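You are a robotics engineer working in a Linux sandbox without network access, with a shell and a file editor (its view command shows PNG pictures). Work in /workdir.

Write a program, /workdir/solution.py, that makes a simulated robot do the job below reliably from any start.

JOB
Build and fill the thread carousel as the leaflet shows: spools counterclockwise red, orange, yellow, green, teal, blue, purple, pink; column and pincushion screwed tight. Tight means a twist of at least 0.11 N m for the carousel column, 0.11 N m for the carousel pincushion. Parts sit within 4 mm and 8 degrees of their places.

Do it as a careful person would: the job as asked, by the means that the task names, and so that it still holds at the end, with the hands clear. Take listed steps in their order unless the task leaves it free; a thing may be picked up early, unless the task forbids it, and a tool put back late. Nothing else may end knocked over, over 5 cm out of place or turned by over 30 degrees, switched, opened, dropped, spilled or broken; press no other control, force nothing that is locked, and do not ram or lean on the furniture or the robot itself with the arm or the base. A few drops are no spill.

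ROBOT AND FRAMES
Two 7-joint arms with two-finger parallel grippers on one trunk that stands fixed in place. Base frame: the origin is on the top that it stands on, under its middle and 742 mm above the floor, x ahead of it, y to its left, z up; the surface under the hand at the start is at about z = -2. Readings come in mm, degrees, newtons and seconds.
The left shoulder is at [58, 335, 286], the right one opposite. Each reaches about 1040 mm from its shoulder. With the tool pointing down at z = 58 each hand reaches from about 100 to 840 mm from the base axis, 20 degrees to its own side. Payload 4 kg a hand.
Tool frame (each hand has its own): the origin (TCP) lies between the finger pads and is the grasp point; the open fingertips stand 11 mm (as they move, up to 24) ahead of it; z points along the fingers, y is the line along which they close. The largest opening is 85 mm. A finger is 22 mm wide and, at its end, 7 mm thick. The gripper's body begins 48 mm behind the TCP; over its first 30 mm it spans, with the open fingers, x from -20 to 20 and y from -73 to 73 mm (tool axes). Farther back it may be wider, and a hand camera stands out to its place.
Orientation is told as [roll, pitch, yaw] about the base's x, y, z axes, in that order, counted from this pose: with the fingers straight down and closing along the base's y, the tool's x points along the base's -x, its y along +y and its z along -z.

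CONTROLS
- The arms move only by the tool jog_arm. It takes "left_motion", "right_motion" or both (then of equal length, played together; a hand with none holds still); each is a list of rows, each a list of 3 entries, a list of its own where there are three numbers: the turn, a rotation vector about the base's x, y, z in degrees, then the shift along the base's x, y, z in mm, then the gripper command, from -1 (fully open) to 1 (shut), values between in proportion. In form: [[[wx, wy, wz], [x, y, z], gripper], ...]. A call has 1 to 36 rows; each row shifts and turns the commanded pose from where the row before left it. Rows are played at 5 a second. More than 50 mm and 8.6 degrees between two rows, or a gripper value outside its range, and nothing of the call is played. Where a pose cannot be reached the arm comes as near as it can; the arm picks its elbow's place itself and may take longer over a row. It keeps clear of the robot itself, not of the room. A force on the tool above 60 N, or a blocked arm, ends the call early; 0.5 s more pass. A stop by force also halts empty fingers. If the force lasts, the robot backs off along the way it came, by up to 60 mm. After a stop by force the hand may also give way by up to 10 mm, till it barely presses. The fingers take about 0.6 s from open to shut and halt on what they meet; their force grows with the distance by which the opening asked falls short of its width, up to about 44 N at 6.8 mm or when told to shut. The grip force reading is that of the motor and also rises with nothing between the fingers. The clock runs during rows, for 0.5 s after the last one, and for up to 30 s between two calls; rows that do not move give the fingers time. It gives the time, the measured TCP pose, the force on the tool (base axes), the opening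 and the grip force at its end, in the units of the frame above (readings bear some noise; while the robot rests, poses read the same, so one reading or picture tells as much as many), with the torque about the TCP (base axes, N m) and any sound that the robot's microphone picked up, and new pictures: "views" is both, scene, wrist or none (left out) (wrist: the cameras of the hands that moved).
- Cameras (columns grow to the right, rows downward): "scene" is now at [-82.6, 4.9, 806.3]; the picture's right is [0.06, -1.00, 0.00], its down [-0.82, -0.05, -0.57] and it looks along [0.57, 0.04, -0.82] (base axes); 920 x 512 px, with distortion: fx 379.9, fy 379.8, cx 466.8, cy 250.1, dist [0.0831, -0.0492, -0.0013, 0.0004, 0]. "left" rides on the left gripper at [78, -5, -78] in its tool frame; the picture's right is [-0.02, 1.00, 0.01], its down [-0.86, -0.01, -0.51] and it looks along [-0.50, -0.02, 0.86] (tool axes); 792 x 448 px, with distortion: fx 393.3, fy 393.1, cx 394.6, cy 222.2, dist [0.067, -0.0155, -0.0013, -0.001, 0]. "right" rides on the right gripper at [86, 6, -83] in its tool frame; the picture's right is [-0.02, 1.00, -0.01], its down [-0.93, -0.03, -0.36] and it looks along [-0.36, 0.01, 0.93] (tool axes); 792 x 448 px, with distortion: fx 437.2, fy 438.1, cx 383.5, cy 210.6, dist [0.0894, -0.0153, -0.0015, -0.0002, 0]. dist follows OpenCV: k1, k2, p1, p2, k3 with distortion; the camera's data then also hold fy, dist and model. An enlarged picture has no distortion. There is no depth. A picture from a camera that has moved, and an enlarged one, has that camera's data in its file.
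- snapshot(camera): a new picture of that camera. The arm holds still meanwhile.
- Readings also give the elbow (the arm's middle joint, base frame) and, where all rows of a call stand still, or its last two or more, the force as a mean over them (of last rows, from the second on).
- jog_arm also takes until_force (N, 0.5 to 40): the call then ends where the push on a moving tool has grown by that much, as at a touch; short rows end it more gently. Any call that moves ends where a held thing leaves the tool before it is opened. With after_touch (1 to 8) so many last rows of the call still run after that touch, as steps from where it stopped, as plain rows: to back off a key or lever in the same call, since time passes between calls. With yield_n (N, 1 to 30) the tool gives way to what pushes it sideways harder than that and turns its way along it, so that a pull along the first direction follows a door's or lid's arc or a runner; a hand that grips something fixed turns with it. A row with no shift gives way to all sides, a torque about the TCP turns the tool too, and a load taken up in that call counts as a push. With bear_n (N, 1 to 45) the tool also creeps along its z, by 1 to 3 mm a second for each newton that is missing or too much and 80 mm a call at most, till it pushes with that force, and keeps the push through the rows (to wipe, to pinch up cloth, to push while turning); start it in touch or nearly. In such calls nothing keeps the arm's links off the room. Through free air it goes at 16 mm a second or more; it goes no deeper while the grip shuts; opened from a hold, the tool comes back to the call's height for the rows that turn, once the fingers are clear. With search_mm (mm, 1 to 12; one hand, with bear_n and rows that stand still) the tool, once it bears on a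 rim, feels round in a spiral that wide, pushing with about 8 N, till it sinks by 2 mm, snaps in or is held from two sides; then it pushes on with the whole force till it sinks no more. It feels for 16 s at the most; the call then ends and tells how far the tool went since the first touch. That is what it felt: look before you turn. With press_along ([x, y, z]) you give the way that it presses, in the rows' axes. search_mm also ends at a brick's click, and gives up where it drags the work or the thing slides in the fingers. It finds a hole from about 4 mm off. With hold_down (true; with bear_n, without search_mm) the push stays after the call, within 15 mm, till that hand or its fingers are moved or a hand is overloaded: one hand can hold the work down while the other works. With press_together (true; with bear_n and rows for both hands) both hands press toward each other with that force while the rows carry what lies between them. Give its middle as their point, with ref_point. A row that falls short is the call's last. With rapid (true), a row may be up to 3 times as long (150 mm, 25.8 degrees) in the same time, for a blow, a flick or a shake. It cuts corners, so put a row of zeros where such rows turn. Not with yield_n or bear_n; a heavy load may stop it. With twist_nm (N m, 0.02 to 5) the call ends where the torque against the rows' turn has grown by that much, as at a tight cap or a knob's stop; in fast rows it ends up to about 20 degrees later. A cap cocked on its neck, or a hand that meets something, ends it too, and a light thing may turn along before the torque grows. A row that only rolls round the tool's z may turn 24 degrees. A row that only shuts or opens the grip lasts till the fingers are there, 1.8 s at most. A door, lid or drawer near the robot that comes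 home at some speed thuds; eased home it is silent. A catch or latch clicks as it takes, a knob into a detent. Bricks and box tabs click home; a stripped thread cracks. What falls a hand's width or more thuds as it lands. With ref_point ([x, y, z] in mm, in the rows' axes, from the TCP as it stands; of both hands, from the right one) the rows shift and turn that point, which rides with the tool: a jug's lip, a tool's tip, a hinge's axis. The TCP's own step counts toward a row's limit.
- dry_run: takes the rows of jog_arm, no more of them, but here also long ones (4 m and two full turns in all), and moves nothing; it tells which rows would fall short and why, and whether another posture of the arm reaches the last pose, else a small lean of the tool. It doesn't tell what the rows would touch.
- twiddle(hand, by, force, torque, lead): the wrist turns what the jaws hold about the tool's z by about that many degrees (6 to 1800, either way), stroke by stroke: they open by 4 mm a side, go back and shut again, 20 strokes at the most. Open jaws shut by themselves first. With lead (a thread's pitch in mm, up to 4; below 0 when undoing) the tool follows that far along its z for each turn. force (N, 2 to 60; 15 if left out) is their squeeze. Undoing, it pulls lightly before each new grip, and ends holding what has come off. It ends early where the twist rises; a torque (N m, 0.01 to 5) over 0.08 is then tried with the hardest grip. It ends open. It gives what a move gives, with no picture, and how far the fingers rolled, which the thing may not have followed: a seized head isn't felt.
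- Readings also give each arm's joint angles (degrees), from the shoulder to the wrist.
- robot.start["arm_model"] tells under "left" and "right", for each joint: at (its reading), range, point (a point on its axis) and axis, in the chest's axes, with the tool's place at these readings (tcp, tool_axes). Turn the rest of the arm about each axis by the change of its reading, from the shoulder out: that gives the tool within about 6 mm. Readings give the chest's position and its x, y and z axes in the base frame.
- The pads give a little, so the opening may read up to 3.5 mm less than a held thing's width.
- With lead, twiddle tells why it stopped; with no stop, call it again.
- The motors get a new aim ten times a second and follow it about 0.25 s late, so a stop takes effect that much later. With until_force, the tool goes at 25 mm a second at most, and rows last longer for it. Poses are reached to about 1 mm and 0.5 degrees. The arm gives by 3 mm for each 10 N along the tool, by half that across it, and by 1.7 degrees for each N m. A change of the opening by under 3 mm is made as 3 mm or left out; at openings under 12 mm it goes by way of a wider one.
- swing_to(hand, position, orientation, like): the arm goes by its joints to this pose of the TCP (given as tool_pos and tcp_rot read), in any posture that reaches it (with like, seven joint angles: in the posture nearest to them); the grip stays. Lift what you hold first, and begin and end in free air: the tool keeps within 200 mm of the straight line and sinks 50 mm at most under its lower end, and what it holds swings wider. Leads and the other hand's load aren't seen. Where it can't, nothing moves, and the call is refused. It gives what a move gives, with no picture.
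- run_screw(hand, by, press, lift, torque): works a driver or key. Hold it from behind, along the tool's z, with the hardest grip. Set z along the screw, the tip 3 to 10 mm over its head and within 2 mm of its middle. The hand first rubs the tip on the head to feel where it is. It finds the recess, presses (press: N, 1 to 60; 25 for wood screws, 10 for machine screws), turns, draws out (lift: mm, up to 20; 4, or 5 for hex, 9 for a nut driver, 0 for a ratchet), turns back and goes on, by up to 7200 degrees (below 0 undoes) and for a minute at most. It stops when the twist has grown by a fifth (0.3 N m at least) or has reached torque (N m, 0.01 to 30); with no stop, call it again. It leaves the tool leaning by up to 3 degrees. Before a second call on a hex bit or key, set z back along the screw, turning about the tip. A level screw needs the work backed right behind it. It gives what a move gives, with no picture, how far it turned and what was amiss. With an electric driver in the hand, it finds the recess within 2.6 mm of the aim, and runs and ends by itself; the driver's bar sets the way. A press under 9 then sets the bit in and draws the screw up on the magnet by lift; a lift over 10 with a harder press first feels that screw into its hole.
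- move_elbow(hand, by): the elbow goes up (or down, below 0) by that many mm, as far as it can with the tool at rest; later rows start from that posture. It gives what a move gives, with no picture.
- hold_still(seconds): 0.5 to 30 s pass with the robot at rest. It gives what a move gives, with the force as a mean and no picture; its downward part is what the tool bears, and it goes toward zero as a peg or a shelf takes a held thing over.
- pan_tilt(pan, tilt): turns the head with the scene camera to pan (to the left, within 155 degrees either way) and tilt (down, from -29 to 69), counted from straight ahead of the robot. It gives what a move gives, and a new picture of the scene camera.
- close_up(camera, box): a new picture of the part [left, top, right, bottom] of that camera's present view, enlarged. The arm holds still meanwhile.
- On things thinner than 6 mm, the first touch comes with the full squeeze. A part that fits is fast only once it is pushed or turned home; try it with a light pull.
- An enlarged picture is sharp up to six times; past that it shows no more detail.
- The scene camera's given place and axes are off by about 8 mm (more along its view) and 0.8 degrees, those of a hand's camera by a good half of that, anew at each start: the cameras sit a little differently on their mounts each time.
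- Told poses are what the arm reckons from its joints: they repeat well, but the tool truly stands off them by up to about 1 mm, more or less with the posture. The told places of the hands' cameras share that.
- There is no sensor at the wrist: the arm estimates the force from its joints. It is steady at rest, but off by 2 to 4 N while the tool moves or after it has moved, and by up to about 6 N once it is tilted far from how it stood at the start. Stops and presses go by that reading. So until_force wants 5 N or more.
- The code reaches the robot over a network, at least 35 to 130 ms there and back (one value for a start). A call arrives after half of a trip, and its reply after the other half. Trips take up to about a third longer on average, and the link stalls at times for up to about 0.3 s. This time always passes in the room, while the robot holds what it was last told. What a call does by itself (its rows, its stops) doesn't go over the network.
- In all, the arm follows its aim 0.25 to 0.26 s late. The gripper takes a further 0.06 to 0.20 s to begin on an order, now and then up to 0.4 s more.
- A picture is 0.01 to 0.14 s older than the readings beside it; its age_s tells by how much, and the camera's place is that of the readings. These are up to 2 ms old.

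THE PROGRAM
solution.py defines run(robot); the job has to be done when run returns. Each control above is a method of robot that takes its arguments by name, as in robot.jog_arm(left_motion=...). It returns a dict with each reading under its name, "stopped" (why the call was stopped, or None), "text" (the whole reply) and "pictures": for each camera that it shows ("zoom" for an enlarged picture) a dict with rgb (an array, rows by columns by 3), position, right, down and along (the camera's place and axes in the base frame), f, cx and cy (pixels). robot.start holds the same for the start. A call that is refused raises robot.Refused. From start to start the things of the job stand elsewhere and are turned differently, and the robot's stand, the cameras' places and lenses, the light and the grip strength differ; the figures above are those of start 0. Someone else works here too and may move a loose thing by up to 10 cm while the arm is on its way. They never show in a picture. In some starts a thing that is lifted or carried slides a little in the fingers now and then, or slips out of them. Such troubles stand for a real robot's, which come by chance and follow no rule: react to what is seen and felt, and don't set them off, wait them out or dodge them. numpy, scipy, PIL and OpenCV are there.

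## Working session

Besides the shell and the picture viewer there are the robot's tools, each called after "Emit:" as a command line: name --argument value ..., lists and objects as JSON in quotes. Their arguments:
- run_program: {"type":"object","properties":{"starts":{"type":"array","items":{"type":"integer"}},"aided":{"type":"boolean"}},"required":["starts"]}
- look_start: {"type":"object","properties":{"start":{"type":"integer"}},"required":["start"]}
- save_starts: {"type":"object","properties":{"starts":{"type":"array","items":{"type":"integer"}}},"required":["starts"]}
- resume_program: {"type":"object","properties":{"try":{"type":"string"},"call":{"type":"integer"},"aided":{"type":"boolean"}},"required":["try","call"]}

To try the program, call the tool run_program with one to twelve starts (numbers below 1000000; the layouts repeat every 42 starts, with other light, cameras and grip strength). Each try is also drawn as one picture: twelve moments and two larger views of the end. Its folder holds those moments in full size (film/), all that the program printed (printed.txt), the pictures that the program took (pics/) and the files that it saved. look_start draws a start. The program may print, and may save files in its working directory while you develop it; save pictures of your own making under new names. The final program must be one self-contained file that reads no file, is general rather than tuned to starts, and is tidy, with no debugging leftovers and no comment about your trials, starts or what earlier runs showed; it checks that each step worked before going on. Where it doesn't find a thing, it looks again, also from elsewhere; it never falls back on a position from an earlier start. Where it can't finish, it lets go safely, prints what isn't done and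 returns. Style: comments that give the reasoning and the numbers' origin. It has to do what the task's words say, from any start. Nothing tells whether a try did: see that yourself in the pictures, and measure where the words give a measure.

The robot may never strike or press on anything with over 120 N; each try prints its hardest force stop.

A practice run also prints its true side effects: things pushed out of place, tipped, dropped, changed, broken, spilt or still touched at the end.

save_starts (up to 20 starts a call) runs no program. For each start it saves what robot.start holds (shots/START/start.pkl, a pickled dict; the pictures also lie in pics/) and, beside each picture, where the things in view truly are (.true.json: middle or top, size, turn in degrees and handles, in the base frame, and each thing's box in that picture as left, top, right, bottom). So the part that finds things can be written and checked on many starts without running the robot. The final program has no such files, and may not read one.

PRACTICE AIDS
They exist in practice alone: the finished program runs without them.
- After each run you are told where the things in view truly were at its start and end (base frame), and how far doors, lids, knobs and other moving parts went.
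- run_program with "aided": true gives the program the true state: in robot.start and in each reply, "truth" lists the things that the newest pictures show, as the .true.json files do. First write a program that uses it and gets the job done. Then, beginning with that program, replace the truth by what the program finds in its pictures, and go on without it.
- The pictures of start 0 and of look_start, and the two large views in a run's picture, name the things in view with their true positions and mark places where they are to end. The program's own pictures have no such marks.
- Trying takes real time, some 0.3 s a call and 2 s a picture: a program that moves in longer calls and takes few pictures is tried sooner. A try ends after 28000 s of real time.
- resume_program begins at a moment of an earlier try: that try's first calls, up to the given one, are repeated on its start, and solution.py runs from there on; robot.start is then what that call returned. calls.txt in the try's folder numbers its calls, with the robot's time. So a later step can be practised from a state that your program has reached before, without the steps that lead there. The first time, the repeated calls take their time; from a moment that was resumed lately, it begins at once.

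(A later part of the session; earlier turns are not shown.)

View /workdir/pics/leaf4.png

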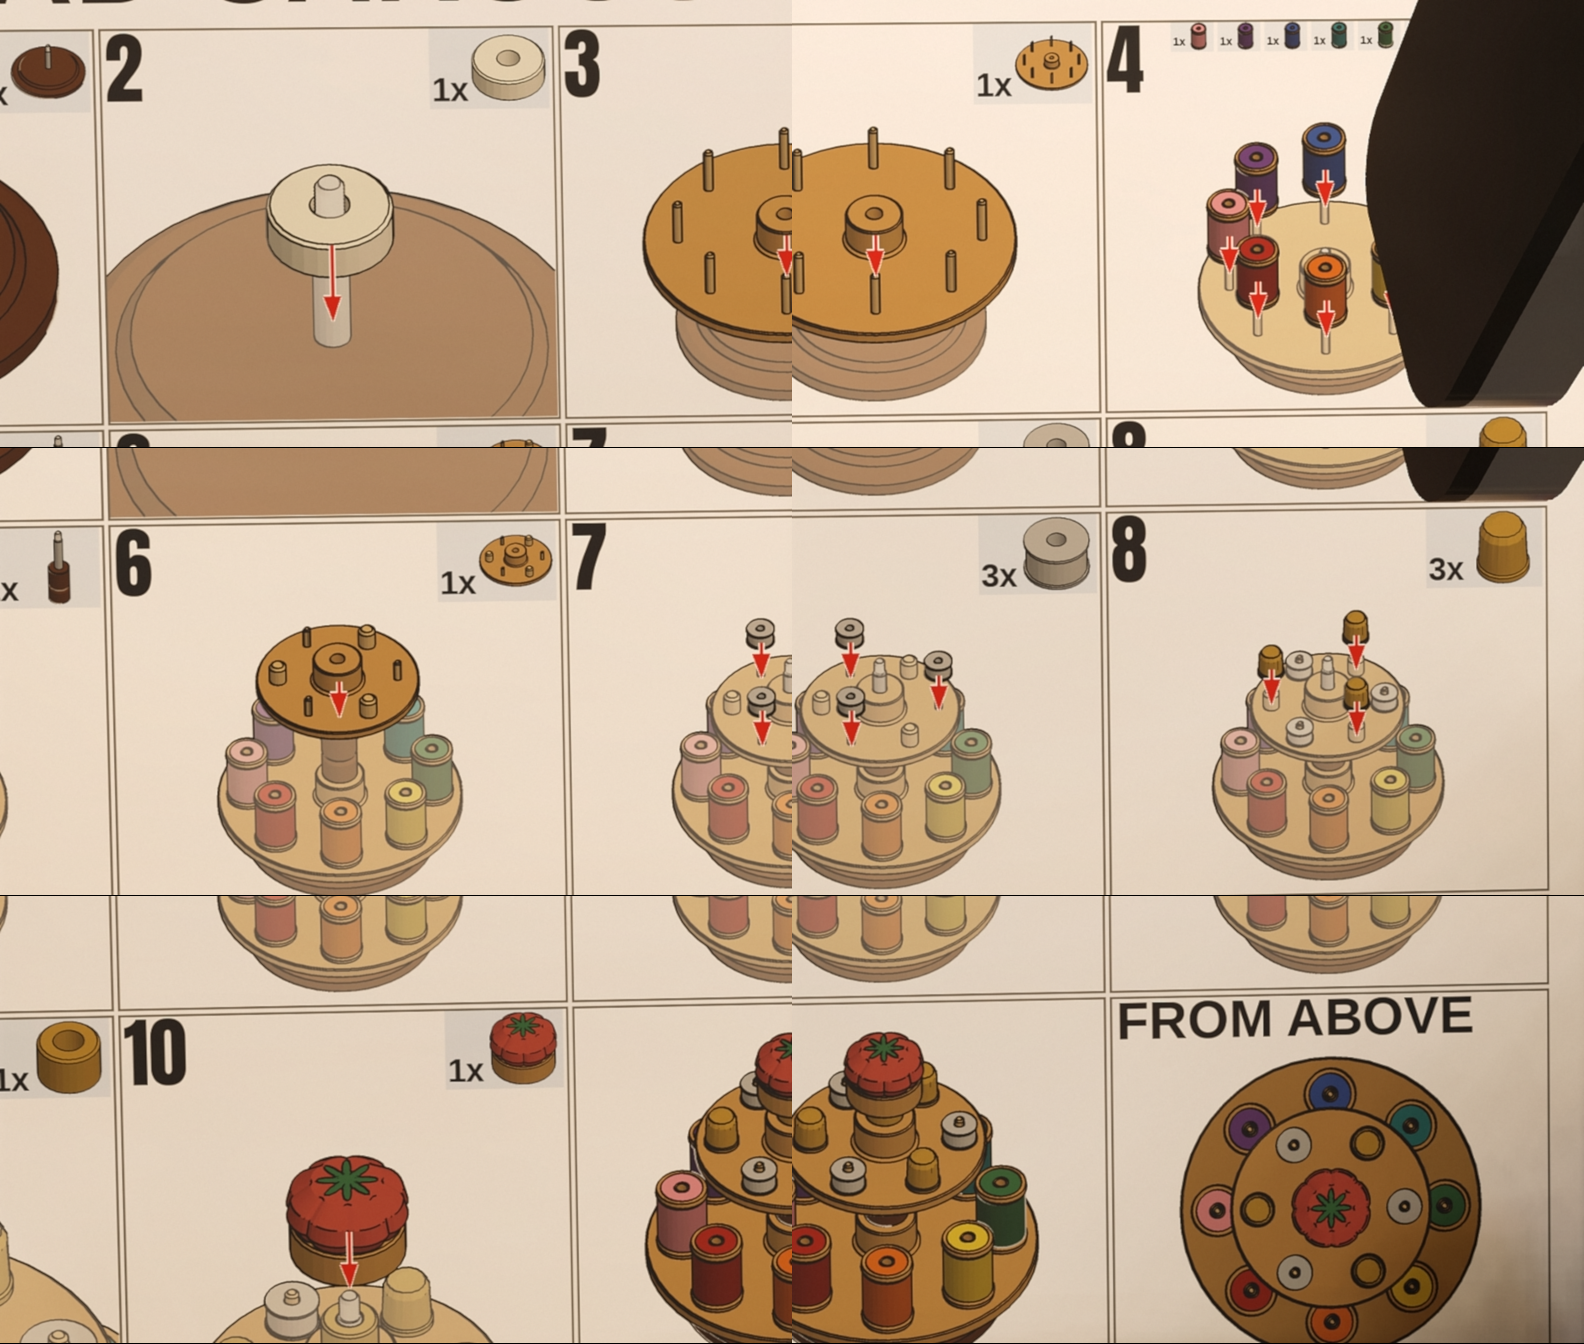

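```bash
cd /workdir
cat > solution.py <<'E'
import numpy as np,time
from scipy.spatial.transform import Rotation as Rot
def run(robot):
    st=[robot.start]
    T=[time.time()]
    def show(tag,r,h='right'):
        t=time.time()
        print(tag,'real %.2f'%(t-T[0]),'t',r['time'],r[h+'_tool_pos'],r[h+'_tcp_rot'],r[h+'_wrist_force'],r[h+'_torque'],r[h+'_opening'],r[h+'_finger_force'],r['stopped'])
        T[0]=t
    def move(h,p,rpy,g=-1,**k):
        r=st[0]
        p0=np.array(r[h+'_tool_pos']);R0=Rot.from_euler('xyz',r[h+'_tcp_rot'],degrees=True)
        R1=Rot.from_euler('xyz',rpy,degrees=True)
        w=(R1*R0.inv()).as_rotvec(degrees=True);d=np.array(p)-p0
        n=int(max(1,np.ceil(np.linalg.norm(w)/8),np.ceil(np.linalg.norm(d)/40)))
        r=robot.jog_arm(**{h+'_motion':[[list(w/n),list(d/n),g]]*n},**k)
        st[0]=r
        show('move %s %s'%(p,rpy),r,h)
        return r
    def rows(rs,**k):
        r=robot.jog_arm(right_motion=rs,**k);st[0]=r;show('rows %d %s'%(len(rs),rs[0]),r);return r
    Z=[0,0,0]
    move('right',[450,-100,200],[0,0,60])
    for i in range(3): rows([[Z,Z,-1]])
    r=rows([[Z,Z,-1]]*10);print(r['text'])
    for i in range(4): rows([[Z,[0.3,0,0],-1]])
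    for i in range(4): rows([[Z,[-0.3,0,0],-1]])
    for i in range(4): rows([[Z,[0,0.3,0],-1]])
    for i in range(4): rows([[Z,[0,0,-5],-1]])
    for i in range(4): rows([[Z,[0,0,-1],-1]]*5)
    for i in range(2): rows([[Z,[0,0,-5],-1]]*3,until_force=5)
    for i in range(3): move('right',[450,-100,150],[0,0,60])
    for g in (-.5,0,.2,.25,.3,.5,.7,.9,1,.5,0,-1): rows([[Z,Z,g]])
    rows([[[0,0,5],Z,-1]]*10)
    rows([[[0,0,-5],Z,-1]]*10)
    rows([[[0,0,-1],Z,-1]]*10)
    rows([[[0,0,-20],Z,-1]]*2)
    r=rows([[[0,0,20],Z,-1]]*12)
    print(r.keys())
    show('hold',robot.hold_still(seconds=10))
    for i in range(2):
        t=time.time();r=robot.snapshot(camera='right');print('snap',time.time()-t,r.keys())
        t=time.time();r=robot.close_up(camera='right',box=[0,0,792,448]);print('zoom',time.time()-t,r['text'],r.keys())
        t=time.time();r=robot.close_up(camera='right',box=[330,186,462,261]);print('zoom',time.time()-t,r['text'])
E
```

```text
(no output)
```

Emit:
run_program --starts '[6,7]' --aided true

```text
start 6: the program ran to its end; ended at 66 s after 54 calls; force stops 0; side effects: none; picture: runs/006_start6/film.png
truly, at the start (base frame, mm): carousel base middle [446.0, -5.0, 42.0], turned -79.0 degrees; bearing ring middle [652.0, -308.0, 11.0], turned 154.0 degrees; large turntable middle [447.0, -322.0, 25.0], turned 81.0 degrees; carousel spool middle [598.0, 129.0, 27.0], turned 90.0 degrees; carousel spool middle [512.0, 135.0, 27.0], turned 142.0 degrees; carousel spool middle [604.0, 322.0, 27.0], turned 73.0 degrees; carousel spool middle [462.0, 159.0, 27.0], turned -176.0 degrees; carousel spool middle [626.0, 34.0, 27.0], turned -60.0 degrees; carousel spool middle [575.0, 185.0, 27.0], turned -161.0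 degrees; carousel spool middle [506.0, 189.0, 27.0], turned -135.0 degrees; carousel spool middle [547.0, 283.0, 27.0], turned 112.0 degrees; small turntable middle [383.0, 299.0, 19.0], turned 38.0 degrees; carousel bobbin middle [440.0, 98.0, 11.0], turned 155.0 degrees; carousel thimble middle [612.0, -40.0, 16.0], turned 3.0 degrees; carousel bobbin middle [490.0, -180.0, 11.0], turned 144.0 degrees; carousel thimble middle [465.0, 360.0, 16.0], turned 173.0 degrees
truly, at the end (base frame, mm): carousel base middle [446.0, -5.0, 42.0], turned -79.0 degrees; bearing ring middle [652.0, -308.0, 11.0], turned 154.0 degrees; large turntable middle [447.0, -322.0, 25.0], turned 81.0 degrees; carousel spool middle [598.0, 129.0, 27.0], turned 90.0 degrees; carousel spool middle [512.0, 135.0, 27.0], turned 142.0 degrees; carousel spool middle [604.0, 322.0, 27.0], turned 73.0 degrees; carousel spool middle [462.0, 159.0, 27.0], turned -176.0 degrees; carousel spool middle [626.0, 34.0, 27.0], turned -60.0 degrees; carousel spool middle [575.0, 185.0, 27.0], turned -161.0 degrees; carousel spool middle [506.0, 189.0, 27.0], turned -135.0 degrees; carousel spool middle [547.0, 283.0, 27.0], turned 112.0 degrees; small turntable middle [383.0, 299.0, 19.0], turned 38.0 degrees; carousel bobbin middle [440.0, 98.0, 11.0], turned 155.0 degrees; carousel thimble middle [612.0, -40.0, 16.0], turned 3.0 degrees; carousel bobbin middle [490.0, -180.0, 11.0], turned 144.0 degrees; carousel thimble middle [465.0, 360.0, 16.0], turned 173.0 degrees
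 [0.2, -0.2, 60.1] [1.5, -1.3, -0.2] [0.14, 0.3, 0.11] 0.0 19.3 None
rows 1 [[0, 0, 0], [0, 0, 0], 0.5] real 0.49 t 41.3 [450.6, -100.5, 149.6] [0.2, -0.2, 60.1] [1.5, -1.4, -0.2] [0.15, 0.29, 0.11] 20.8 0.1 None
rows 1 [[0, 0, 0], [0, 0, 0], 0] real 0.81 t 42.3 [450.5, -100.4, 150.8] [0.2, -0.2, 60.1] [0.7, -0.8, -0.2] [0.17, 0.2, 0.08] 42.8 0.1 None
rows 1 [[0, 0, 0], [0, 0, 0], -1] real 0.56 t 43.5 [450.5, -100.4, 150.7] [0.2, -0.2, 60.1] [0.8, -0.8, -0.1] [0.17, 0.2, 0.08] 84.8 0.1 None
rows 10 [[0, 0, 5], [0, 0, 0], -1] real 1.10 t 45.6 [449.7, -100.8, 150.0] [0.2, -0.1, 91.0] [0.6, -0.7, -0.2] [0.2, 0.17, 0.12] 84.8 0.0 None
rows 10 [[0, 0, -5], [0, 0, 0], -1] real 1.30 t 48.3 [449.2, -100.6, 149.8] [-0.2, -0.1, 40.9] [-0.2, -0.6, -0.2] [0.1, 0.18, 0.15] 84.8 0.1 None
rows 10 [[0, 0, -1], [0, 0, 0], -1] real 1.59 t 50.9 [448.8, -100.1, 149.8] [-0.2, -0.1, 31.4] [0.7, -1.8, 1.4] [0.25, 0.21, 0.05] 84.8 0.1 None
rows 2 [[0, 0, -20], [0, 0, 0], -1] real 0.60 t 52.0 [449.7, -100.4, 150.1] [-0.2, -0.4, -8.8] [0.3, -0.8, -0.7] [0.12, 0.16, 0.06] 84.8 0.0 None
rows 12 [[0, 0, 20], [0, 0, 0], -1] real 1.26 t 54.3 [448.4, -100.1, 149.8] [-0.3, -0.3, 91.5] [0.1, -0.1, -0.8] [0.15, 0.11, 0.17] 84.8 0.1 None
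dict_keys(['stopped', 'text', 'time', 'left_tool_pos', 'left_tcp_rot', 'left_wrist_force', 'left_torque', 'left_opening', 'left_finger_force', 'left_joint angles', 'left_elbow', 'right_tool_pos', 'right_tcp_rot', 'right_wrist_force', 'right_torque', 'right_opening', 'right_finger_force', 'right_joint angles', 'right_elbow', 'right hand out of reach, approached as far as the arm can', "right joints allow a turn about the tool's z of", 'chest position', 'chest axes', 'head pan, tilt', 'truth', 'pictures'])
hold real 4.94 t 64.9 [448.4, -100.1, 150.0] [-0.3, -0.3, 91.4] [0.3, -0.3, -1.0] [0.17, 0.13, 0.17] 84.8 0.1 None
snap 0.9388072490692139 dict_keys(['stopped', 'text', 'taken', 'truth', 'pictures'])
zoom 0.5264298915863037 1.02 times; it has an f, cx and cy of its own dict_keys(['stopped', 'text', '1.02 times; it has an f, cx and cy of its own', 'truth', 'pictures'])
zoom 0.5086615085601807 5.95 times; it has an f, cx and cy of its own
snap 0.6004555225372314 dict_keys(['stopped', 'text', 'taken', 'truth', 'pictures'])
zoom 0.5111191272735596 1.02 times; it has an f, cx and cy of its own dict_keys(['stopped', 'text', '1.02 times; it has an f, cx and cy of its own', 'truth', 'pictures'])
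zoom 0.47475171089172363 5.95 times; it has an f, cx and cy of its own

start 7: the program ran to its end; ended at 67 s after 54 calls; force stops 0; side effects: none; picture: runs/006_start7/film.png
truly, at the start (base frame, mm): carousel base middle [477.0, 79.0, 42.0], turned 92.0 degrees; bearing ring middle [597.0, -284.0, 10.0], turned 7.0 degrees; large turntable middle [413.0, -236.0, 24.0], turned 139.0 degrees; carousel spool middle [483.0, 336.0, 26.0], turned 58.0 degrees; carousel spool middle [514.0, 432.0, 26.0], turned 64.0 degrees; carousel spool middle [341.0, 292.0, 26.0], turned -90.0 degrees; carousel spool middle [619.0, 51.0, 26.0], turned 75.0 degrees; carousel spool middle [569.0, 274.0, 26.0], turned 31.0 degrees; carousel spool middle [487.0, 278.0, 26.0], turned 54.0 degrees; carousel spool middle [454.0, 237.0, 26.0], turned 62.0 degrees; carousel spool middle [520.0, 217.0, 26.0], turned 109.0 degrees; small turntable middle [365.0, 367.0, 18.0], turned 46.0 degrees; carousel bobbin middle [501.0, -55.0, 10.0], turned 138.0 degrees; carousel thimble middle [624.0, 95.0, 15.0], turned 113.0 degrees; carousel bobbin middle [404.0, -105.0, 10.0], turned -6.0 degrees; carousel thimble middle [452.0, 186.0, 15.0], turned -152.0 degrees
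truly, at the end (base frame, mm): carousel base middle [477.0, 79.0, 42.0], turned 92.0 degrees; bearing ring middle [597.0, -284.0, 10.0], turned 7.0 degrees; large turntable middle [413.0, -236.0, 24.0], turned 139.0 degrees; carousel spool middle [483.0, 336.0, 26.0], turned 58.0 degrees; carousel spool middle [514.0, 432.0, 26.0], turned 64.0 degrees; carousel spool middle [341.0, 292.0, 26.0], turned -90.0 degrees; carousel spool middle [619.0, 51.0, 26.0], turned 75.0 degrees; carousel spool middle [569.0, 274.0, 26.0], turned 31.0 degrees; carousel spool middle [487.0, 278.0, 26.0], turned 54.0 degrees; carousel spool middle [454.0, 237.0, 26.0], turned 62.0 degrees; carousel spool middle [520.0, 217.0, 26.0], turned 109.0 degrees; small turntable middle [365.0, 367.0, 18.0], turned 46.0 degrees; carousel bobbin middle [501.0, -55.0, 10.0], turned 138.0 degrees; carousel thimble middle [624.0, 95.0, 15.0], turned 113.0 degrees; carousel bobbin middle [404.0, -105.0, 10.0], turned -6.0 degrees; carousel thimble middle [452.0, 186.0, 15.0], turned -152.0 degrees
 149.8] [0.1, 0.2, 59.9] [1.2, -0.6, -0.6] [0.04, 0.05, 0.04] 0.0 23.0 None
rows 1 [[0, 0, 0], [0, 0, 0], 0.5] real 0.50 t 42.4 [449.6, -99.4, 149.8] [0.1, 0.2, 59.9] [1.2, -0.6, -0.6] [0.05, 0.05, 0.03] 20.9 0.1 None
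rows 1 [[0, 0, 0], [0, 0, 0], 0] real 0.85 t 43.6 [449.6, -99.4, 149.7] [0.1, 0.2, 59.9] [1.2, -0.7, -0.6] [0.05, 0.05, 0.03] 42.9 0.0 None
rows 1 [[0, 0, 0], [0, 0, 0], -1] real 0.57 t 44.8 [449.6, -99.5, 150.7] [0.1, 0.2, 59.9] [0.9, -1.7, -1.5] [0.2, 0.06, -0.05] 85.1 0.0 None
rows 10 [[0, 0, 5], [0, 0, 0], -1] real 1.14 t 47.1 [448.7, -99.7, 149.7] [0.1, 0.0, 91.3] [0.7, -0.2, -1.1] [0.04, 0.15, -0.04] 85.1 0.0 None
rows 10 [[0, 0, -5], [0, 0, 0], -1] real 1.27 t 49.7 [449.2, -99.4, 149.9] [-0.2, 0.1, 41.1] [1.5, -0.4, -1.9] [0.15, 0.14, -0.06] 85.1 0.0 None
rows 10 [[0, 0, -1], [0, 0, 0], -1] real 1.61 t 52.3 [448.9, -99.6, 150.1] [0.1, -0.1, 31.1] [0.2, 0.3, -0.8] [-0.06, -0.04, -0.09] 85.1 0.1 None
rows 2 [[0, 0, -20], [0, 0, 0], -1] real 0.70 t 53.6 [448.6, -99.9, 149.9] [0.1, 0.0, -9.0] [1.3, 0.4, 0.0] [-0.07, 0.14, -0.08] 85.1 0.0 None
rows 12 [[0, 0, 20], [0, 0, 0], -1] real 1.28 t 56.0 [447.0, -100.5, 149.8] [-0.3, -0.4, 91.6] [1.4, 0.3, -0.3] [0.0, 0.08, -0.01] 85.1 0.1 None
dict_keys(['stopped', 'text', 'time', 'left_tool_pos', 'left_tcp_rot', 'left_wrist_force', 'left_torque', 'left_opening', 'left_finger_force', 'left_joint angles', 'left_elbow', 'right_tool_pos', 'right_tcp_rot', 'right_wrist_force', 'right_torque', 'right_opening', 'right_finger_force', 'right_joint angles', 'right_elbow', 'right hand out of reach, approached as far as the arm can', "right joints allow a turn about the tool's z of", 'chest position', 'chest axes', 'head pan, tilt', 'truth', 'pictures'])
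hold real 4.96 t 66.6 [447.1, -100.4, 150.0] [-0.3, -0.3, 91.5] [1.3, 0.5, -0.2] [-0.01, 0.07, 0.0] 85.1 0.0 None
snap 0.9009168148040771 dict_keys(['stopped', 'text', 'taken', 'truth', 'pictures'])
zoom 0.48929595947265625 1.03 times; it has an f, cx and cy of its own dict_keys(['stopped', 'text', '1.03 times; it has an f, cx and cy of its own', 'truth', 'pictures'])
zoom 0.4657402038574219 5.97 times; it has an f, cx and cy of its own
snap 0.5914216041564941 dict_keys(['stopped', 'text', 'taken', 'truth', 'pictures'])
zoom 0.47437310218811035 1.03 times; it has an f, cx and cy of its own dict_keys(['stopped', 'text', '1.03 times; it has an f, cx and cy of its own', 'truth', 'pictures'])
zoom 0.44591593742370605 5.97 times; it has an f, cx and cy of its own
```

```bash
cd /workdir; ls runs; cat runs/*start6/printed.txt; ls -la --time-style=full-iso runs/*start[67]/pics
```

```text
003_start0
004_start0
005_start0
006_start6
006_start7
move [450, -100, 200] [0, 0, 60] real 1.20 t 2.2 [450.6, -99.9, 200.4] [0.0, 0.3, 60.3] [1.4, -1.5, 2.0] [0.15, 0.2, 0.1] 85.2 0.0 None
rows 1 [[0, 0, 0], [0, 0, 0], -1] real 0.41 t 3.0 [449.9, -100.3, 200.1] [0.0, 0.3, 60.2] [1.1, -0.7, 1.8] [0.05, 0.16, 0.21] 85.2 0.0 None
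rows 1 [[0, 0, 0], [0, 0, 0], -1] real 0.41 t 3.8 [449.9, -100.3, 200.2] [0.0, 0.3, 60.2] [1.1, -0.6, 1.7] [0.03, 0.16, 0.21] 85.2 0.0 None
rows 1 [[0, 0, 0], [0, 0, 0], -1] real 0.40 t 4.6 [449.9, -100.3, 200.1] [0.0, 0.3, 60.2] [1.1, -0.7, 1.8] [0.03, 0.17, 0.21] 85.2 0.0 None
rows 10 [[0, 0, 0], [0, 0, 0], -1] real 1.24 t 7.2 [449.9, -100.3, 200.1] [0.0, 0.3, 60.2] [1.1, -0.7, 1.9] [0.04, 0.16, 0.2] 85.2 0.1 None
time: 7.2
left_tool_pos: [493.6, 227.9, 263.4]
left_tcp_rot: [0.0, -0.2, 0.0]
left_wrist_force: [-0.1, 0.0, 0.0]
left_mean force: [0.0, -0.06, -0.01]
left_torque: [0.0, -0.01, 0.0]
left_opening: 85.2
left_finger_force: 0.0
left_joint angles: [-17.8, 28.0, -47.8, 87.9, 21.3, 73.5, 147.3]
left_elbow: [242.1, 396.2, 660.0]
right_tool_pos: [449.9, -100.3, 200.1]
right_tcp_rot: [0.0, 0.3, 60.2]
right_wrist_force: [1.1, -0.7, 1.9]
right_mean force: [1.08, -0.65, 1.8]
right_torque: [0.04, 0.16, 0.2]
right_opening: 85.2
right_finger_force: 0.1
right_joint angles: [-7.5, 41.8, -65.7, 92.8, 39.6, 72.2, 174.4]
right_elbow: [333.2, -375.1, 603.0]
right joints allow a turn about the tool's z of: [360.0, -30.0]
chest position: [-0.1, 0.0, 285.7]
chest axes: [[1.0, 0.0, 0.0], [0.0, 1.0, 0.0], [0.0, 0.0, 1.0]]
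head pan, tilt: [-9.5, 56.6]
rows 1 [[0, 0, 0], [0.3, 0, 0], -1] real 0.74 t 8.0 [451.0, -100.5, 200.5] [0.0, 0.2, 60.2] [-0.2, -0.4, 0.7] [-0.05, 0.08, 0.2] 85.2 0.1 None
rows 1 [[0, 0, 0], [0.3, 0, 0], -1] real 0.42 t 8.8 [450.9, -100.3, 200.4] [0.1, 0.2, 60.2] [1.1, -0.5, -1.1] [0.09, 0.22, 0.05] 85.2 0.1 None
rows 1 [[0, 0, 0], [0.3, 0, 0], -1] real 0.41 t 9.5 [450.9, -100.5, 200.3] [0.1, 0.2, 60.1] [0.9, -1.3, -1.4] [0.17, 0.22, 0.05] 85.2 0.0 None
rows 1 [[0, 0, 0], [0.3, 0, 0], -1] real 0.40 t 10.3 [451.9, -100.6, 200.2] [0.0, 0.2, 60.1] [1.0, -0.4, -0.8] [-0.01, 0.25, 0.02] 85.2 0.0 None
rows 1 [[0, 0, 0], [-0.3, 0, 0], -1] real 0.41 t 11.1 [451.7, -100.5, 200.0] [0.0, 0.3, 60.2] [1.0, -0.3, -0.8] [-0.01, 0.25, 0.02] 85.2 0.1 None
rows 1 [[0, 0, 0], [-0.3, 0, 0], -1] real 0.42 t 11.9 [450.6, -100.4, 200.0] [0.0, 0.3, 60.2] [0.7, 0.0, -0.7] [-0.04, 0.13, 0.12] 85.2 0.1 None
rows 1 [[0, 0, 0], [-0.3, 0, 0], -1] real 0.43 t 12.7 [450.7, -100.5, 200.1] [0.0, 0.3, 60.2] [0.8, 0.0, -0.7] [-0.03, 0.14, 0.12] 85.2 0.0 None
rows 1 [[0, 0, 0], [-0.3, 0, 0], -1] real 0.70 t 13.5 [450.7, -100.5, 200.0] [0.0, 0.3, 60.2] [0.9, -0.1, -0.7] [-0.03, 0.15, 0.12] 85.2 0.1 None
rows 1 [[0, 0, 0], [0, 0.3, 0], -1] real 0.40 t 14.3 [450.7, -100.5, 200.0] [0.0, 0.3, 60.2] [0.6, 0.0, -0.8] [-0.03, 0.1, 0.13] 85.2 0.1 None
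rows 1 [[0, 0, 0], [0, 0.3, 0], -1] real 0.43 t 15.2 [449.9, -99.2, 199.9] [0.0, 0.3, 60.2] [0.7, -0.4, -0.6] [0.2, 0.13, 0.1] 85.2 0.1 None
rows 1 [[0, 0, 0], [0, 0.3, 0], -1] real 0.43 t 16.0 [450.0, -99.3, 200.0] [0.0, 0.3, 60.2] [0.7, -0.5, -0.6] [0.21, 0.12, 0.11] 85.2 0.1 None
rows 1 [[0, 0, 0], [0, 0.3, 0], -1] real 0.42 t 16.8 [450.0, -99.3, 200.0] [0.0, 0.3, 60.2] [0.7, -0.4, -0.8] [0.2, 0.13, 0.09] 85.2 0.1 None
rows 1 [[0, 0, 0], [0, 0, -5], -1] real 0.42 t 17.6 [450.0, -99.1, 195.0] [0.0, 0.3, 60.2] [0.0, -1.8, 0.5] [0.29, 0.1, 0.24] 85.2 0.0 None
rows 1 [[0, 0, 0], [0, 0, -5], -1] real 0.43 t 18.4 [450.2, -99.1, 189.8] [0.0, 0.3, 60.2] [-0.3, -1.7, 0.5] [0.19, 0.11, 0.23] 85.2 0.0 None
rows 1 [[0, 0, 0], [0, 0, -5], -1] real 0.69 t 19.2 [450.5, -98.8, 184.9] [0.0, 0.3, 60.2] [1.2, -0.8, -0.1] [0.13, 0.2, 0.25] 85.2 0.1 None
rows 1 [[0, 0, 0], [0, 0, -5], -1] real 0.40 t 20.0 [450.4, -99.0, 179.6] [0.0, 0.3, 60.2] [0.2, -0.3, -0.7] [0.01, 0.08, 0.16] 85.2 0.1 None
rows 5 [[0, 0, 0], [0, 0, -1], -1] real 0.75 t 21.6 [450.4, -98.8, 175.1] [0.0, 0.3, 60.2] [1.3, -1.9, 0.4] [0.32, 0.26, 0.25] 85.2 0.2 None
rows 5 [[0, 0, 0], [0, 0, -1], -1] real 0.76 t 23.2 [450.2, -98.7, 170.3] [0.0, 0.3, 60.2] [0.2, -2.1, 1.5] [0.29, 0.11, 0.24] 85.2 0.1 None
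rows 5 [[0, 0, 0], [0, 0, -1], -1] real 0.76 t 24.8 [450.6, -98.8, 165.1] [0.0, 0.3, 60.2] [0.7, -0.8, -0.5] [0.06, 0.08, 0.24] 85.2 0.1 None
rows 5 [[0, 0, 0], [0, 0, -1], -1] real 1.11 t 26.4 [450.7, -99.2, 160.0] [0.0, 0.3, 60.2] [1.7, 0.6, 0.2] [-0.13, 0.3, 0.14] 85.2 0.1 None
rows 3 [[0, 0, 0], [0, 0, -5], -1] real 0.59 t 27.5 [450.4, -99.0, 144.6] [0.0, 0.3, 60.2] [0.5, 1.5, 0.1] [-0.25, 0.15, 0.27] 85.2 0.0 None
rows 3 [[0, 0, 0], [0, 0, -5], -1] real 0.59 t 28.7 [450.3, -98.9, 129.7] [0.1, 0.3, 60.2] [0.8, -1.2, 1.0] [0.22, 0.23, 0.15] 85.2 0.1 None
move [450, -100, 150] [0, 0, 60] real 0.40 t 29.5 [450.4, -100.0, 151.2] [-0.3, -0.4, 59.6] [-0.1, -1.1, 0.8] [0.22, 0.22, 0.02] 85.2 0.0 None
move [450, -100, 150] [0, 0, 60] real 0.39 t 30.3 [449.2, -99.7, 148.9] [0.1, 0.3, 60.1] [-0.3, -0.9, 0.1] [0.13, 0.11, 0.12] 85.2 0.1 None
move [450, -100, 150] [0, 0, 60] real 0.78 t 31.1 [450.5, -100.3, 149.9] [0.2, -0.2, 60.2] [1.3, -1.3, -0.2] [0.15, 0.26, 0.11] 85.2 0.1 None
rows 1 [[0, 0, 0], [0, 0, 0], -0.5] real 0.48 t 32.1 [450.6, -100.5, 149.8] [0.2, -0.2, 60.1] [1.4, -1.4, -0.1] [0.14, 0.26, 0.11] 64.3 0.1 None
rows 1 [[0, 0, 0], [0, 0, 0], 0] real 0.49 t 33.1 [450.6, -100.5, 149.8] [0.2, -0.2, 60.1] [1.4, -1.5, -0.2] [0.16, 0.27, 0.12] 42.4 0.0 None
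rows 1 [[0, 0, 0], [0, 0, 0], 0.2] real 0.46 t 34.1 [450.6, -100.5, 149.8] [0.2, -0.2, 60.1] [1.5, -1.6, -0.2] [0.16, 0.29, 0.12] 34.4 0.2 None
rows 1 [[0, 0, 0], [0, 0, 0], 0.25] real 0.60 t 35.4 [450.6, -100.5, 149.7] [0.2, -0.2, 60.1] [1.4, -1.4, -0.4] [0.15, 0.27, 0.11] 31.2 0.1 None
rows 1 [[0, 0, 0], [0, 0, 0], 0.3] real 0.74 t 36.2 [450.6, -100.5, 149.7] [0.2, -0.2, 60.1] [1.4, -1.3, -0.4] [0.13, 0.26, 0.11] 31.2 0.1 None
rows 1 [[0, 0, 0], [0, 0, 0], 0.5] real 0.47 t 37.2 [450.6, -100.5, 149.7] [0.2, -0.2, 60.1] [1.4, -1.4, -0.2] [0.15, 0.27, 0.12] 21.1 0.0 None
rows 1 [[0, 0, 0], [0, 0, 0], 0.7] real 0.50 t 38.3 [450.6, -100.5, 149.7] [0.2, -0.2, 60.1] [1.4, -1.4, -0.3] [0.15, 0.27, 0.12] 13.2 0.1 None
rows 1 [[0, 0, 0], [0, 0, 0], 0.9] real 0.51 t 39.3 [450.6, -100.5, 149.6] [0.2, -0.2, 60.1] [1.5, -1.5, -0.3] [0.15, 0.29, 0.12] 4.3 0.0 None
rows 1 [[0, 0, 0], [0, 0, 0], 1] real 0.55 t 40.3 [450.6, -100.5, 149.6] [0.2, -0.2, 60.1] [1.5, -1.3, -0.2] [0.14, 0.3, 0.11] 0.0 19.3 None
rows 1 [[0, 0, 0], [0, 0, 0], 0.5] real 0.49 t 41.3 [450.6, -100.5, 149.6] [0.2, -0.2, 60.1] [1.5, -1.4, -0.2] [0.15, 0.29, 0.11] 20.8 0.1 None
rows 1 [[0, 0, 0], [0, 0, 0], 0] real 0.81 t 42.3 [450.5, -100.4, 150.8] [0.2, -0.2, 60.1] [0.7, -0.8, -0.2] [0.17, 0.2, 0.08] 42.8 0.1 None
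rows 1 [[0, 0, 0], [0, 0, 0], -1] real 0.56 t 43.5 [450.5, -100.4, 150.7] [0.2, -0.2, 60.1] [0.8, -0.8, -0.1] [0.17, 0.2, 0.08] 84.8 0.1 None
rows 10 [[0, 0, 5], [0, 0, 0], -1] real 1.10 t 45.6 [449.7, -100.8, 150.0] [0.2, -0.1, 91.0] [0.6, -0.7, -0.2] [0.2, 0.17, 0.12] 84.8 0.0 None
rows 10 [[0, 0, -5], [0, 0, 0], -1] real 1.30 t 48.3 [449.2, -100.6, 149.8] [-0.2, -0.1, 40.9] [-0.2, -0.6, -0.2] [0.1, 0.18, 0.15] 84.8 0.1 None
rows 10 [[0, 0, -1], [0, 0, 0], -1] real 1.59 t 50.9 [448.8, -100.1, 149.8] [-0.2, -0.1, 31.4] [0.7, -1.8, 1.4] [0.25, 0.21, 0.05] 84.8 0.1 None
rows 2 [[0, 0, -20], [0, 0, 0], -1] real 0.60 t 52.0 [449.7, -100.4, 150.1] [-0.2, -0.4, -8.8] [0.3, -0.8, -0.7] [0.12, 0.16, 0.06] 84.8 0.0 None
rows 12 [[0, 0, 20], [0, 0, 0], -1] real 1.26 t 54.3 [448.4, -100.1, 149.8] [-0.3, -0.3, 91.5] [0.1, -0.1, -0.8] [0.15, 0.11, 0.17] 84.8 0.1 None
dict_keys(['stopped', 'text', 'time', 'left_tool_pos', 'left_tcp_rot', 'left_wrist_force', 'left_torque', 'left_opening', 'left_finger_force', 'left_joint angles', 'left_elbow', 'right_tool_pos', 'right_tcp_rot', 'right_wrist_force', 'right_torque', 'right_opening', 'right_finger_force', 'right_joint angles', 'right_elbow', 'right hand out of reach, approached as far as the arm can', "right joints allow a turn about the tool's z of", 'chest position', 'chest axes', 'head pan, tilt', 'truth', 'pictures'])
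hold real 4.94 t 64.9 [448.4, -100.1, 150.0] [-0.3, -0.3, 91.4] [0.3, -0.3, -1.0] [0.17, 0.13, 0.17] 84.8 0.1 None
snap 0.9388072490692139 dict_keys(['stopped', 'text', 'taken', 'truth', 'pictures'])
zoom 0.5264298915863037 1.02 times; it has an f, cx and cy of its own dict_keys(['stopped', 'text', '1.02 times; it has an f, cx and cy of its own', 'truth', 'pictures'])
zoom 0.5086615085601807 5.95 times; it has an f, cx and cy of its own
snap 0.6004555225372314 dict_keys(['stopped', 'text', 'taken', 'truth', 'pictures'])
zoom 0.5111191272735596 1.02 times; it has an f, cx and cy of its own dict_keys(['stopped', 'text', '1.02 times; it has an f, cx and cy of its own', 'truth', 'pictures'])
zoom 0.47475171089172363 5.95 times; it has an f, cx and cy of its own
runs/006_start6/pics:
total 4220
drwxr-xr-x 2 agent agent   4096 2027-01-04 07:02:43.020499541 +0000 .
drwxr-xr-x 4 agent agent   4096 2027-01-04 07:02:47.778146705 +0000 ..
-rw-r--r-- 1 agent agent    275 1970-01-01 00:00:00.000000000 +0000 000_left.json
-rw-r--r-- 1 agent agent 471712 1970-01-01 00:00:00.000000000 +0000 000_left.png
-rw-r--r-- 1 agent agent    274 1970-01-01 00:00:00.000000000 +0000 000_right.json
-rw-r--r-- 1 agent agent 464369 1970-01-01 00:00:00.000000000 +0000 000_right.png
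-rw-r--r-- 1 agent agent    274 1970-01-01 00:00:00.000000000 +0000 000_scene.json
-rw-r--r-- 1 agent agent 698814 1970-01-01 00:00:00.000000000 +0000 000_scene.png
-rw-r--r-- 1 agent agent    274 1970-01-01 00:00:00.000000000 +0000 059_right.json
-rw-r--r-- 1 agent agent 456034 1970-01-01 00:00:00.000000000 +0000 059_right.png
-rw-r--r-- 1 agent agent    195 1970-01-01 00:00:00.000000000 +0000 060_zoom.json
-rw-r--r-- 1 agent agent 473916 1970-01-01 00:00:00.000000000 +0000 060_zoom.png
-rw-r--r-- 1 agent agent    196 1970-01-01 00:00:00.000000000 +0000 061_zoom.json
-rw-r--r-- 1 agent agent 385014 1970-01-01 00:00:00.000000000 +0000 061_zoom.png
-rw-r--r-- 1 agent agent    274 1970-01-01 00:00:00.000000000 +0000 062_right.json
-rw-r--r-- 1 agent agent 455703 1970-01-01 00:00:00.000000000 +0000 062_right.png
-rw-r--r-- 1 agent agent    195 1970-01-01 00:00:00.000000000 +0000 063_zoom.json
-rw-r--r-- 1 agent agent 467287 1970-01-01 00:00:00.000000000 +0000 063_zoom.png
-rw-r--r-- 1 agent agent    196 1970-01-01 00:00:00.000000000 +0000 064_zoom.json
-rw-r--r-- 1 agent agent 381587 1970-01-01 00:00:00.000000000 +0000 064_zoom.png

runs/006_start7/pics:
total 4216
drwxr-xr-x 2 agent agent   4096 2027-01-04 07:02:43.054583086 +0000 .
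drwxr-xr-x 4 agent agent   4096 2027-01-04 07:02:47.754146704 +0000 ..
-rw-r--r-- 1 agent agent    272 1970-01-01 00:00:00.000000000 +0000 000_left.json
-rw-r--r-- 1 agent agent 479164 1970-01-01 00:00:00.000000000 +0000 000_left.png
-rw-r--r-- 1 agent agent    272 1970-01-01 00:00:00.000000000 +0000 000_right.json
-rw-r--r-- 1 agent agent 444180 1970-01-01 00:00:00.000000000 +0000 000_right.png
-rw-r--r-- 1 agent agent    273 1970-01-01 00:00:00.000000000 +0000 000_scene.json
-rw-r--r-- 1 agent agent 733947 1970-01-01 00:00:00.000000000 +0000 000_scene.png
-rw-r--r-- 1 agent agent    278 1970-01-01 00:00:00.000000000 +0000 059_right.json
-rw-r--r-- 1 agent agent 464070 1970-01-01 00:00:00.000000000 +0000 059_right.png
-rw-r--r-- 1 agent agent    198 1970-01-01 00:00:00.000000000 +0000 060_zoom.json
-rw-r--r-- 1 agent agent 467483 1970-01-01 00:00:00.000000000 +0000 060_zoom.png
-rw-r--r-- 1 agent agent    199 1970-01-01 00:00:00.000000000 +0000 061_zoom.json
-rw-r--r-- 1 agent agent 368218 1970-01-01 00:00:00.000000000 +0000 061_zoom.png
-rw-r--r-- 1 agent agent    278 1970-01-01 00:00:00.000000000 +0000 062_right.json
-rw-r--r-- 1 agent agent 461343 1970-01-01 00:00:00.000000000 +0000 062_right.png
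-rw-r--r-- 1 agent agent    199 1970-01-01 00:00:00.000000000 +0000 063_zoom.json
-rw-r--r-- 1 agent agent 464852 1970-01-01 00:00:00.000000000 +0000 063_zoom.png
-rw-r--r-- 1 agent agent    199 1970-01-01 00:00:00.000000000 +0000 064_zoom.json
-rw-r--r-- 1 agent agent 369166 1970-01-01 00:00:00.000000000 +0000 064_zoom.png
```

```bash
cd /workdir; cat > mont.py <<'E'
import sys
from PIL import Image,ImageDraw
# mont.py out cols scale files...
out,cols,sc=sys.argv[1],int(sys.argv[2]),float(sys.argv[3])
ims=[Image.open(f).convert('RGB') for f in sys.argv[4:]]
w=int(792*sc);h=int(448*sc)
M=Image.new('RGB',(w*cols,h*((len(ims)+cols-1)//cols)))
for i,(im,f) in enumerate(zip(ims,sys.argv[4:])):
    im=im.resize((w,h),Image.LANCZOS);ImageDraw.Draw(im).text((2,2),f.split('/')[-1],fill=(0,255,255))
    M.paste(im,((i%cols)*w,(i//cols)*h))
M.save(out)
E
python3 mont.py pics/m.png 2 0.9 runs/006_start[67]/pics/059_right.png runs/006_start[67]/pics/060_zoom.png runs/006_start[67]/pics/061_zoom.png; cat runs/006_start6/pics/0{59,60,61}*.json
```

```text
{"position": [449.6, -177.5, 226.5], "right": [-0.996, 0.0457, 0.0772], "down": [0.074, 0.9047, 0.4196], "along": [-0.0506, 0.4236, -0.9044], "f": 370.6, "cx": 389.8, "cy": 217.5, "fy": 370.0, "dist": [0.0705, -0.0257, -0.0003, 0.0025, 0], "model": "radial", "age_s": 0.024}{"position": [449.6, -177.5, 226.5], "right": [-0.996, 0.0457, 0.0771], "down": [0.074, 0.9047, 0.4196], "along": [-0.0506, 0.4236, -0.9044], "f": 377.2, "cx": 392.8, "cy": 217.1, "age_s": 0.044}{"position": [449.6, -177.5, 226.5], "right": [-0.996, 0.0457, 0.0771], "down": [0.074, 0.9046, 0.4196], "along": [-0.0506, 0.4237, -0.9044], "f": 2205.9, "cx": 359.7, "cy": 187.8, "age_s": 0.021}
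```

View /workdir/pics/m.png

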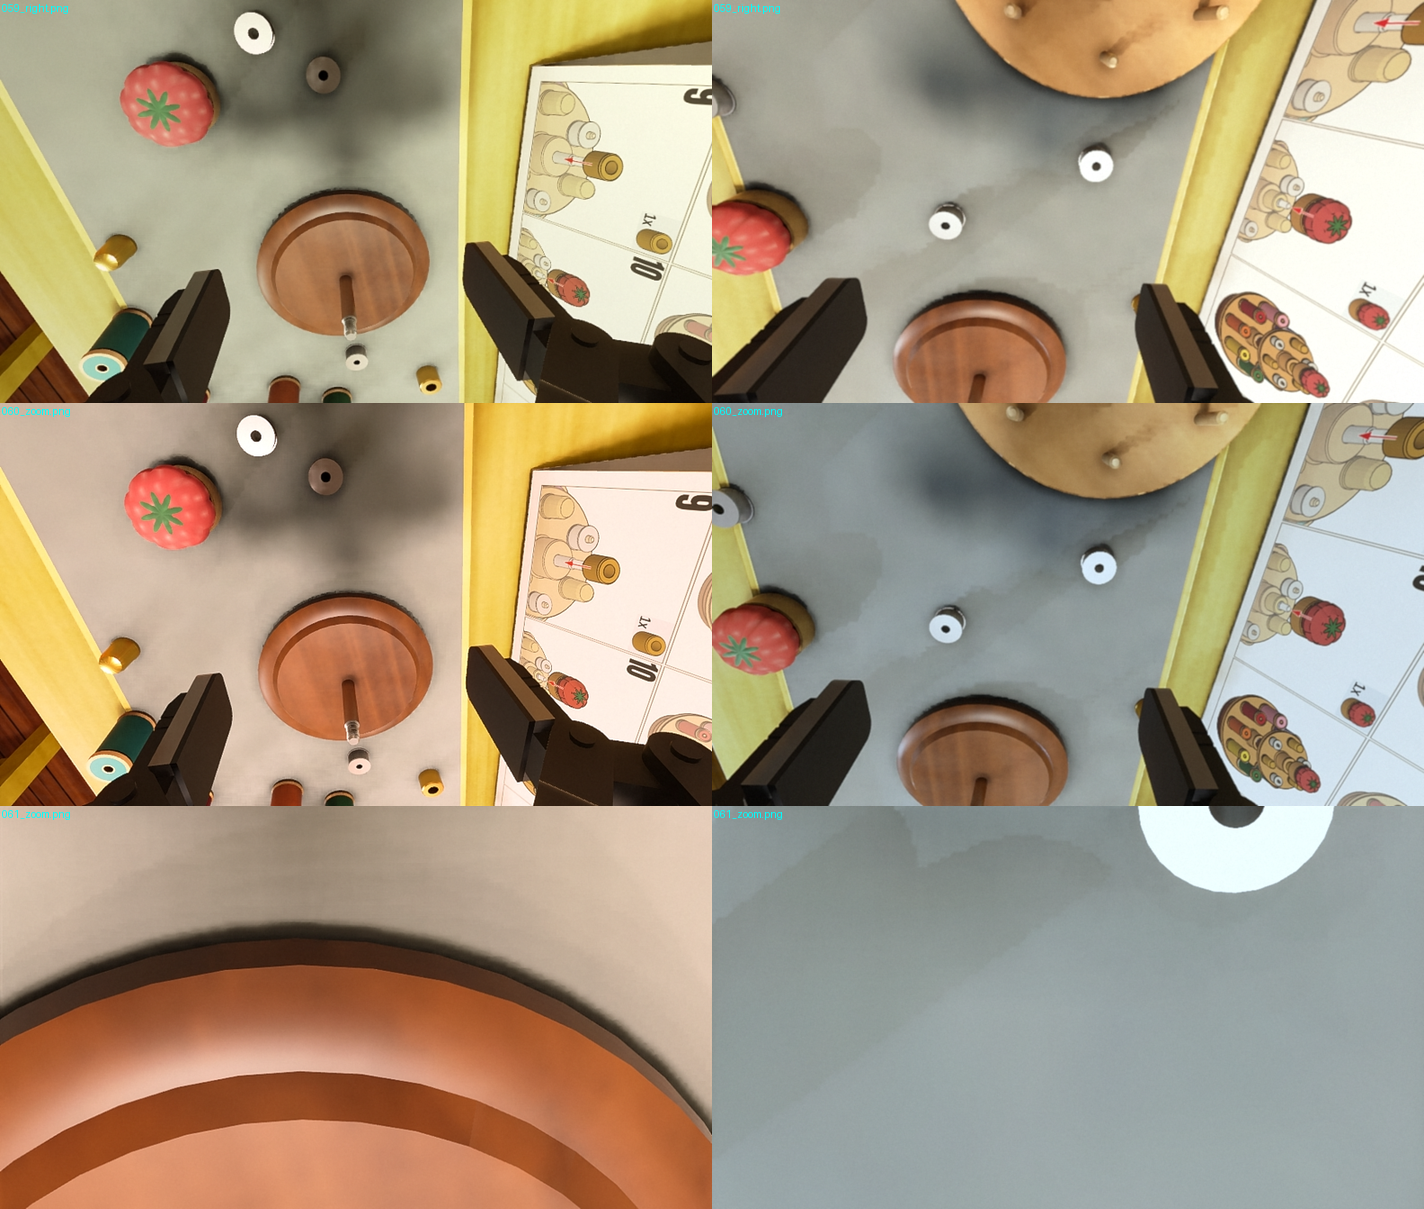

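```bash
cd /workdir
python3 - <<'E'
import json,numpy as np
def ray(f,u,v,z):
    c=json.load(open(f));d=np.array(c['along'])+(u-c['cx'])/c['f']*np.array(c['right'])+(v-c['cy'])/c['f']*np.array(c['down'])
    p=np.array(c['position']);return np.round(p+d*(z-p[2])/d[2])
f='runs/006_start6/pics/060_zoom.json'
print('cushion',ray(f,162/.9,(511-403)/.9,45),'collar',ray(f,432/.9,(789-403)/.9,19),'spindle',ray(f,353/.9,(738-403)/.9,80))
f='shots/6/pics/000_scene.json'
print('column',ray(f,200+483/1.5,160+(835-780)/1.5,5),'ring',ray(f,200+502/1.5,160+(821-780)/1.5,15))
E
cat > solution.py <<'E'
import numpy as np,time,pickle
from scipy.spatial.transform import Rotation as Rot
DOWN=np.diag([-1.,1,-1])
def run(robot):
    aim={h:[np.array(robot.start[h+'_tool_pos']),0.,np.zeros(3)] for h in('left','right')}
    aim['right'][1]=360.
    mount={}
    for h in aim:
        R=Rot.from_euler('xyz',robot.start[h+'_tcp_rot'],degrees=True).as_matrix()@DOWN
        p=robot.start['pictures'][h]
        mount[h]=(R.T@(p['position']-aim[h][0]),np.array([p['right'],p['down'],p['along']])@R,p)
    def ori(y,l): return Rot.from_rotvec(l,degrees=True)*Rot.from_euler('z',y,degrees=True)
    last=[robot.start];log=[]
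    def move(h,p,y,l):
        p0,y0,l0=aim[h];p=np.array(p,float);l=np.array(l,float)
        n=int(max(1,np.ceil((abs(y-y0)+np.linalg.norm(l-l0))/8),np.ceil(np.linalg.norm(p-p0)/40)))
        Rs=[ori(y0+(y-y0)*i/n,l0+(l-l0)*i/n) for i in range(n+1)]
        rows=[[list((b*a.inv()).as_rotvec(degrees=True)),list((p-p0)/n),-1] for a,b in zip(Rs,Rs[1:])]+[[[0,0,0],[0,0,0],-1]]*2
        for i in range(0,len(rows),36):
            r=robot.jog_arm(**{h+'_motion':rows[i:i+36]})
        aim[h]=[p,y,l];last[0]=r
        print(h,p.round(),y,l.round(),r[h+'_tool_pos'],r[h+'_tcp_rot'],r[h+'_joint angles'],r[h+'_elbow'],r['stopped'],[k for k in r if 'reach' in k])
    def shot(h,name,c,rad):
        r=last[0];R=Rot.from_euler('xyz',r[h+'_tcp_rot'],degrees=True).as_matrix()@DOWN
        t,M,p=mount[h];q=M@(R.T@(c-np.array(r[h+'_tool_pos']))-t)
        x=q[:2]/q[2];r2=x@x;x=x*(1+p['dist'][0]*r2+p['dist'][1]*r2*r2)
        u,v=x*p['f']+[p['cx'],p['cy']];hh=min(max(rad/q[2]*p['f']*1.1,37.3),224);ww=hh*792/448
        u=np.clip(u,ww,792-ww);v=np.clip(v,hh,448-hh)
        z=robot.close_up(camera=h,box=[u-ww,v-hh,u+ww,v+hh])['pictures']['zoom']
        log.append(dict(name=name,hand=h,c=c,pic=z,pos=r[h+'_tool_pos'],rot=r[h+'_tcp_rot']))
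    def views(h,name,c,rad,vs):
        c=np.array(c,float)
        for y,tilt,zt in vs:
            # lean so that the camera goes down
            l=-tilt*np.array([-np.sin(np.radians(y)),np.cos(np.radians(y)),0])
            R=ori(y,l).as_matrix()@DOWN;t,M,p=mount[h]
            d=R@M[2];o=R@t
            s=(c[2]-zt-o[2])/d[2]
            move(h,c-o-d*s,y,l);shot(h,name,c,rad)
    print(robot.dry_run(right_motion=[[[0,0,0],[600,0,-200],-1]]))
    print(robot.dry_run(right_motion=[[[0,0,0],[100,0,-100],-1],[[0,0,170],[0,0,0],-1]]))
    print(robot.dry_run(right_motion=[[[0,0,0],[60,400,0],-1]]))
    print(robot.dry_run(right_motion=[[[0,0,-100],[60,0,0],-1]]))
    move('left',[500,420,300],90,[0,0,0])
    A=[(270,0,160),(270,35,140),(180,0,160),(90,0,160),(90,35,140),(90,-25,160)]
    views('right','base',[446,-5,35],70,A)
    views('right','spindle',[446,-5,65],22,A[::-1])
    views('right','large',[447,-322,20],95,A)
    views('right','hub',[447,-322,25],28,A[::-1][:4])
    B=[(270,0,160),(270,30,150),(200,-10,160),(90,0,160),(70,35,150),(30,35,150)]
    views('right','column',[632,-272,58],58,B[::-1])
    views('right','ring',[652,-308,11],22,B)
    views('right','cushion',[547,-142,25],32,B[::-1])
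    views('right','bobbin',[490,-180,11],15,A)
    move('right',[500,-420,300],180,[0,0,0])
    views('left','spool',[626,34,27],30,B[::-1])
    views('left','thimble',[612,-40,16],16,B)
    views('left','collar',[356,150,12],16,A[::-1])
    views('left','small',[383,299,15],62,A)
    views('left','base',[446,-5,35],70,A[::-1])
    pickle.dump(log[:40],open('geo0.pkl','wb'));pickle.dump(log[40:],open('geo1.pkl','wb'))
E
```

```text
cushion [ 534. -149.   45.] collar [373. 123.  19.] spindle [446. -18.  80.]
column [ 623. -258.    5.] ring [ 641. -296.   15.]
```

```bash
cd /workdir; sed -i 's/\[547,-142,25\]/[534,-143,25]/; s/\[356,150,12\],16/[372,136,12],20/; s/\[632,-272,58\]/[634,-270,58]/' solution.py
```

```text
(no output)
```

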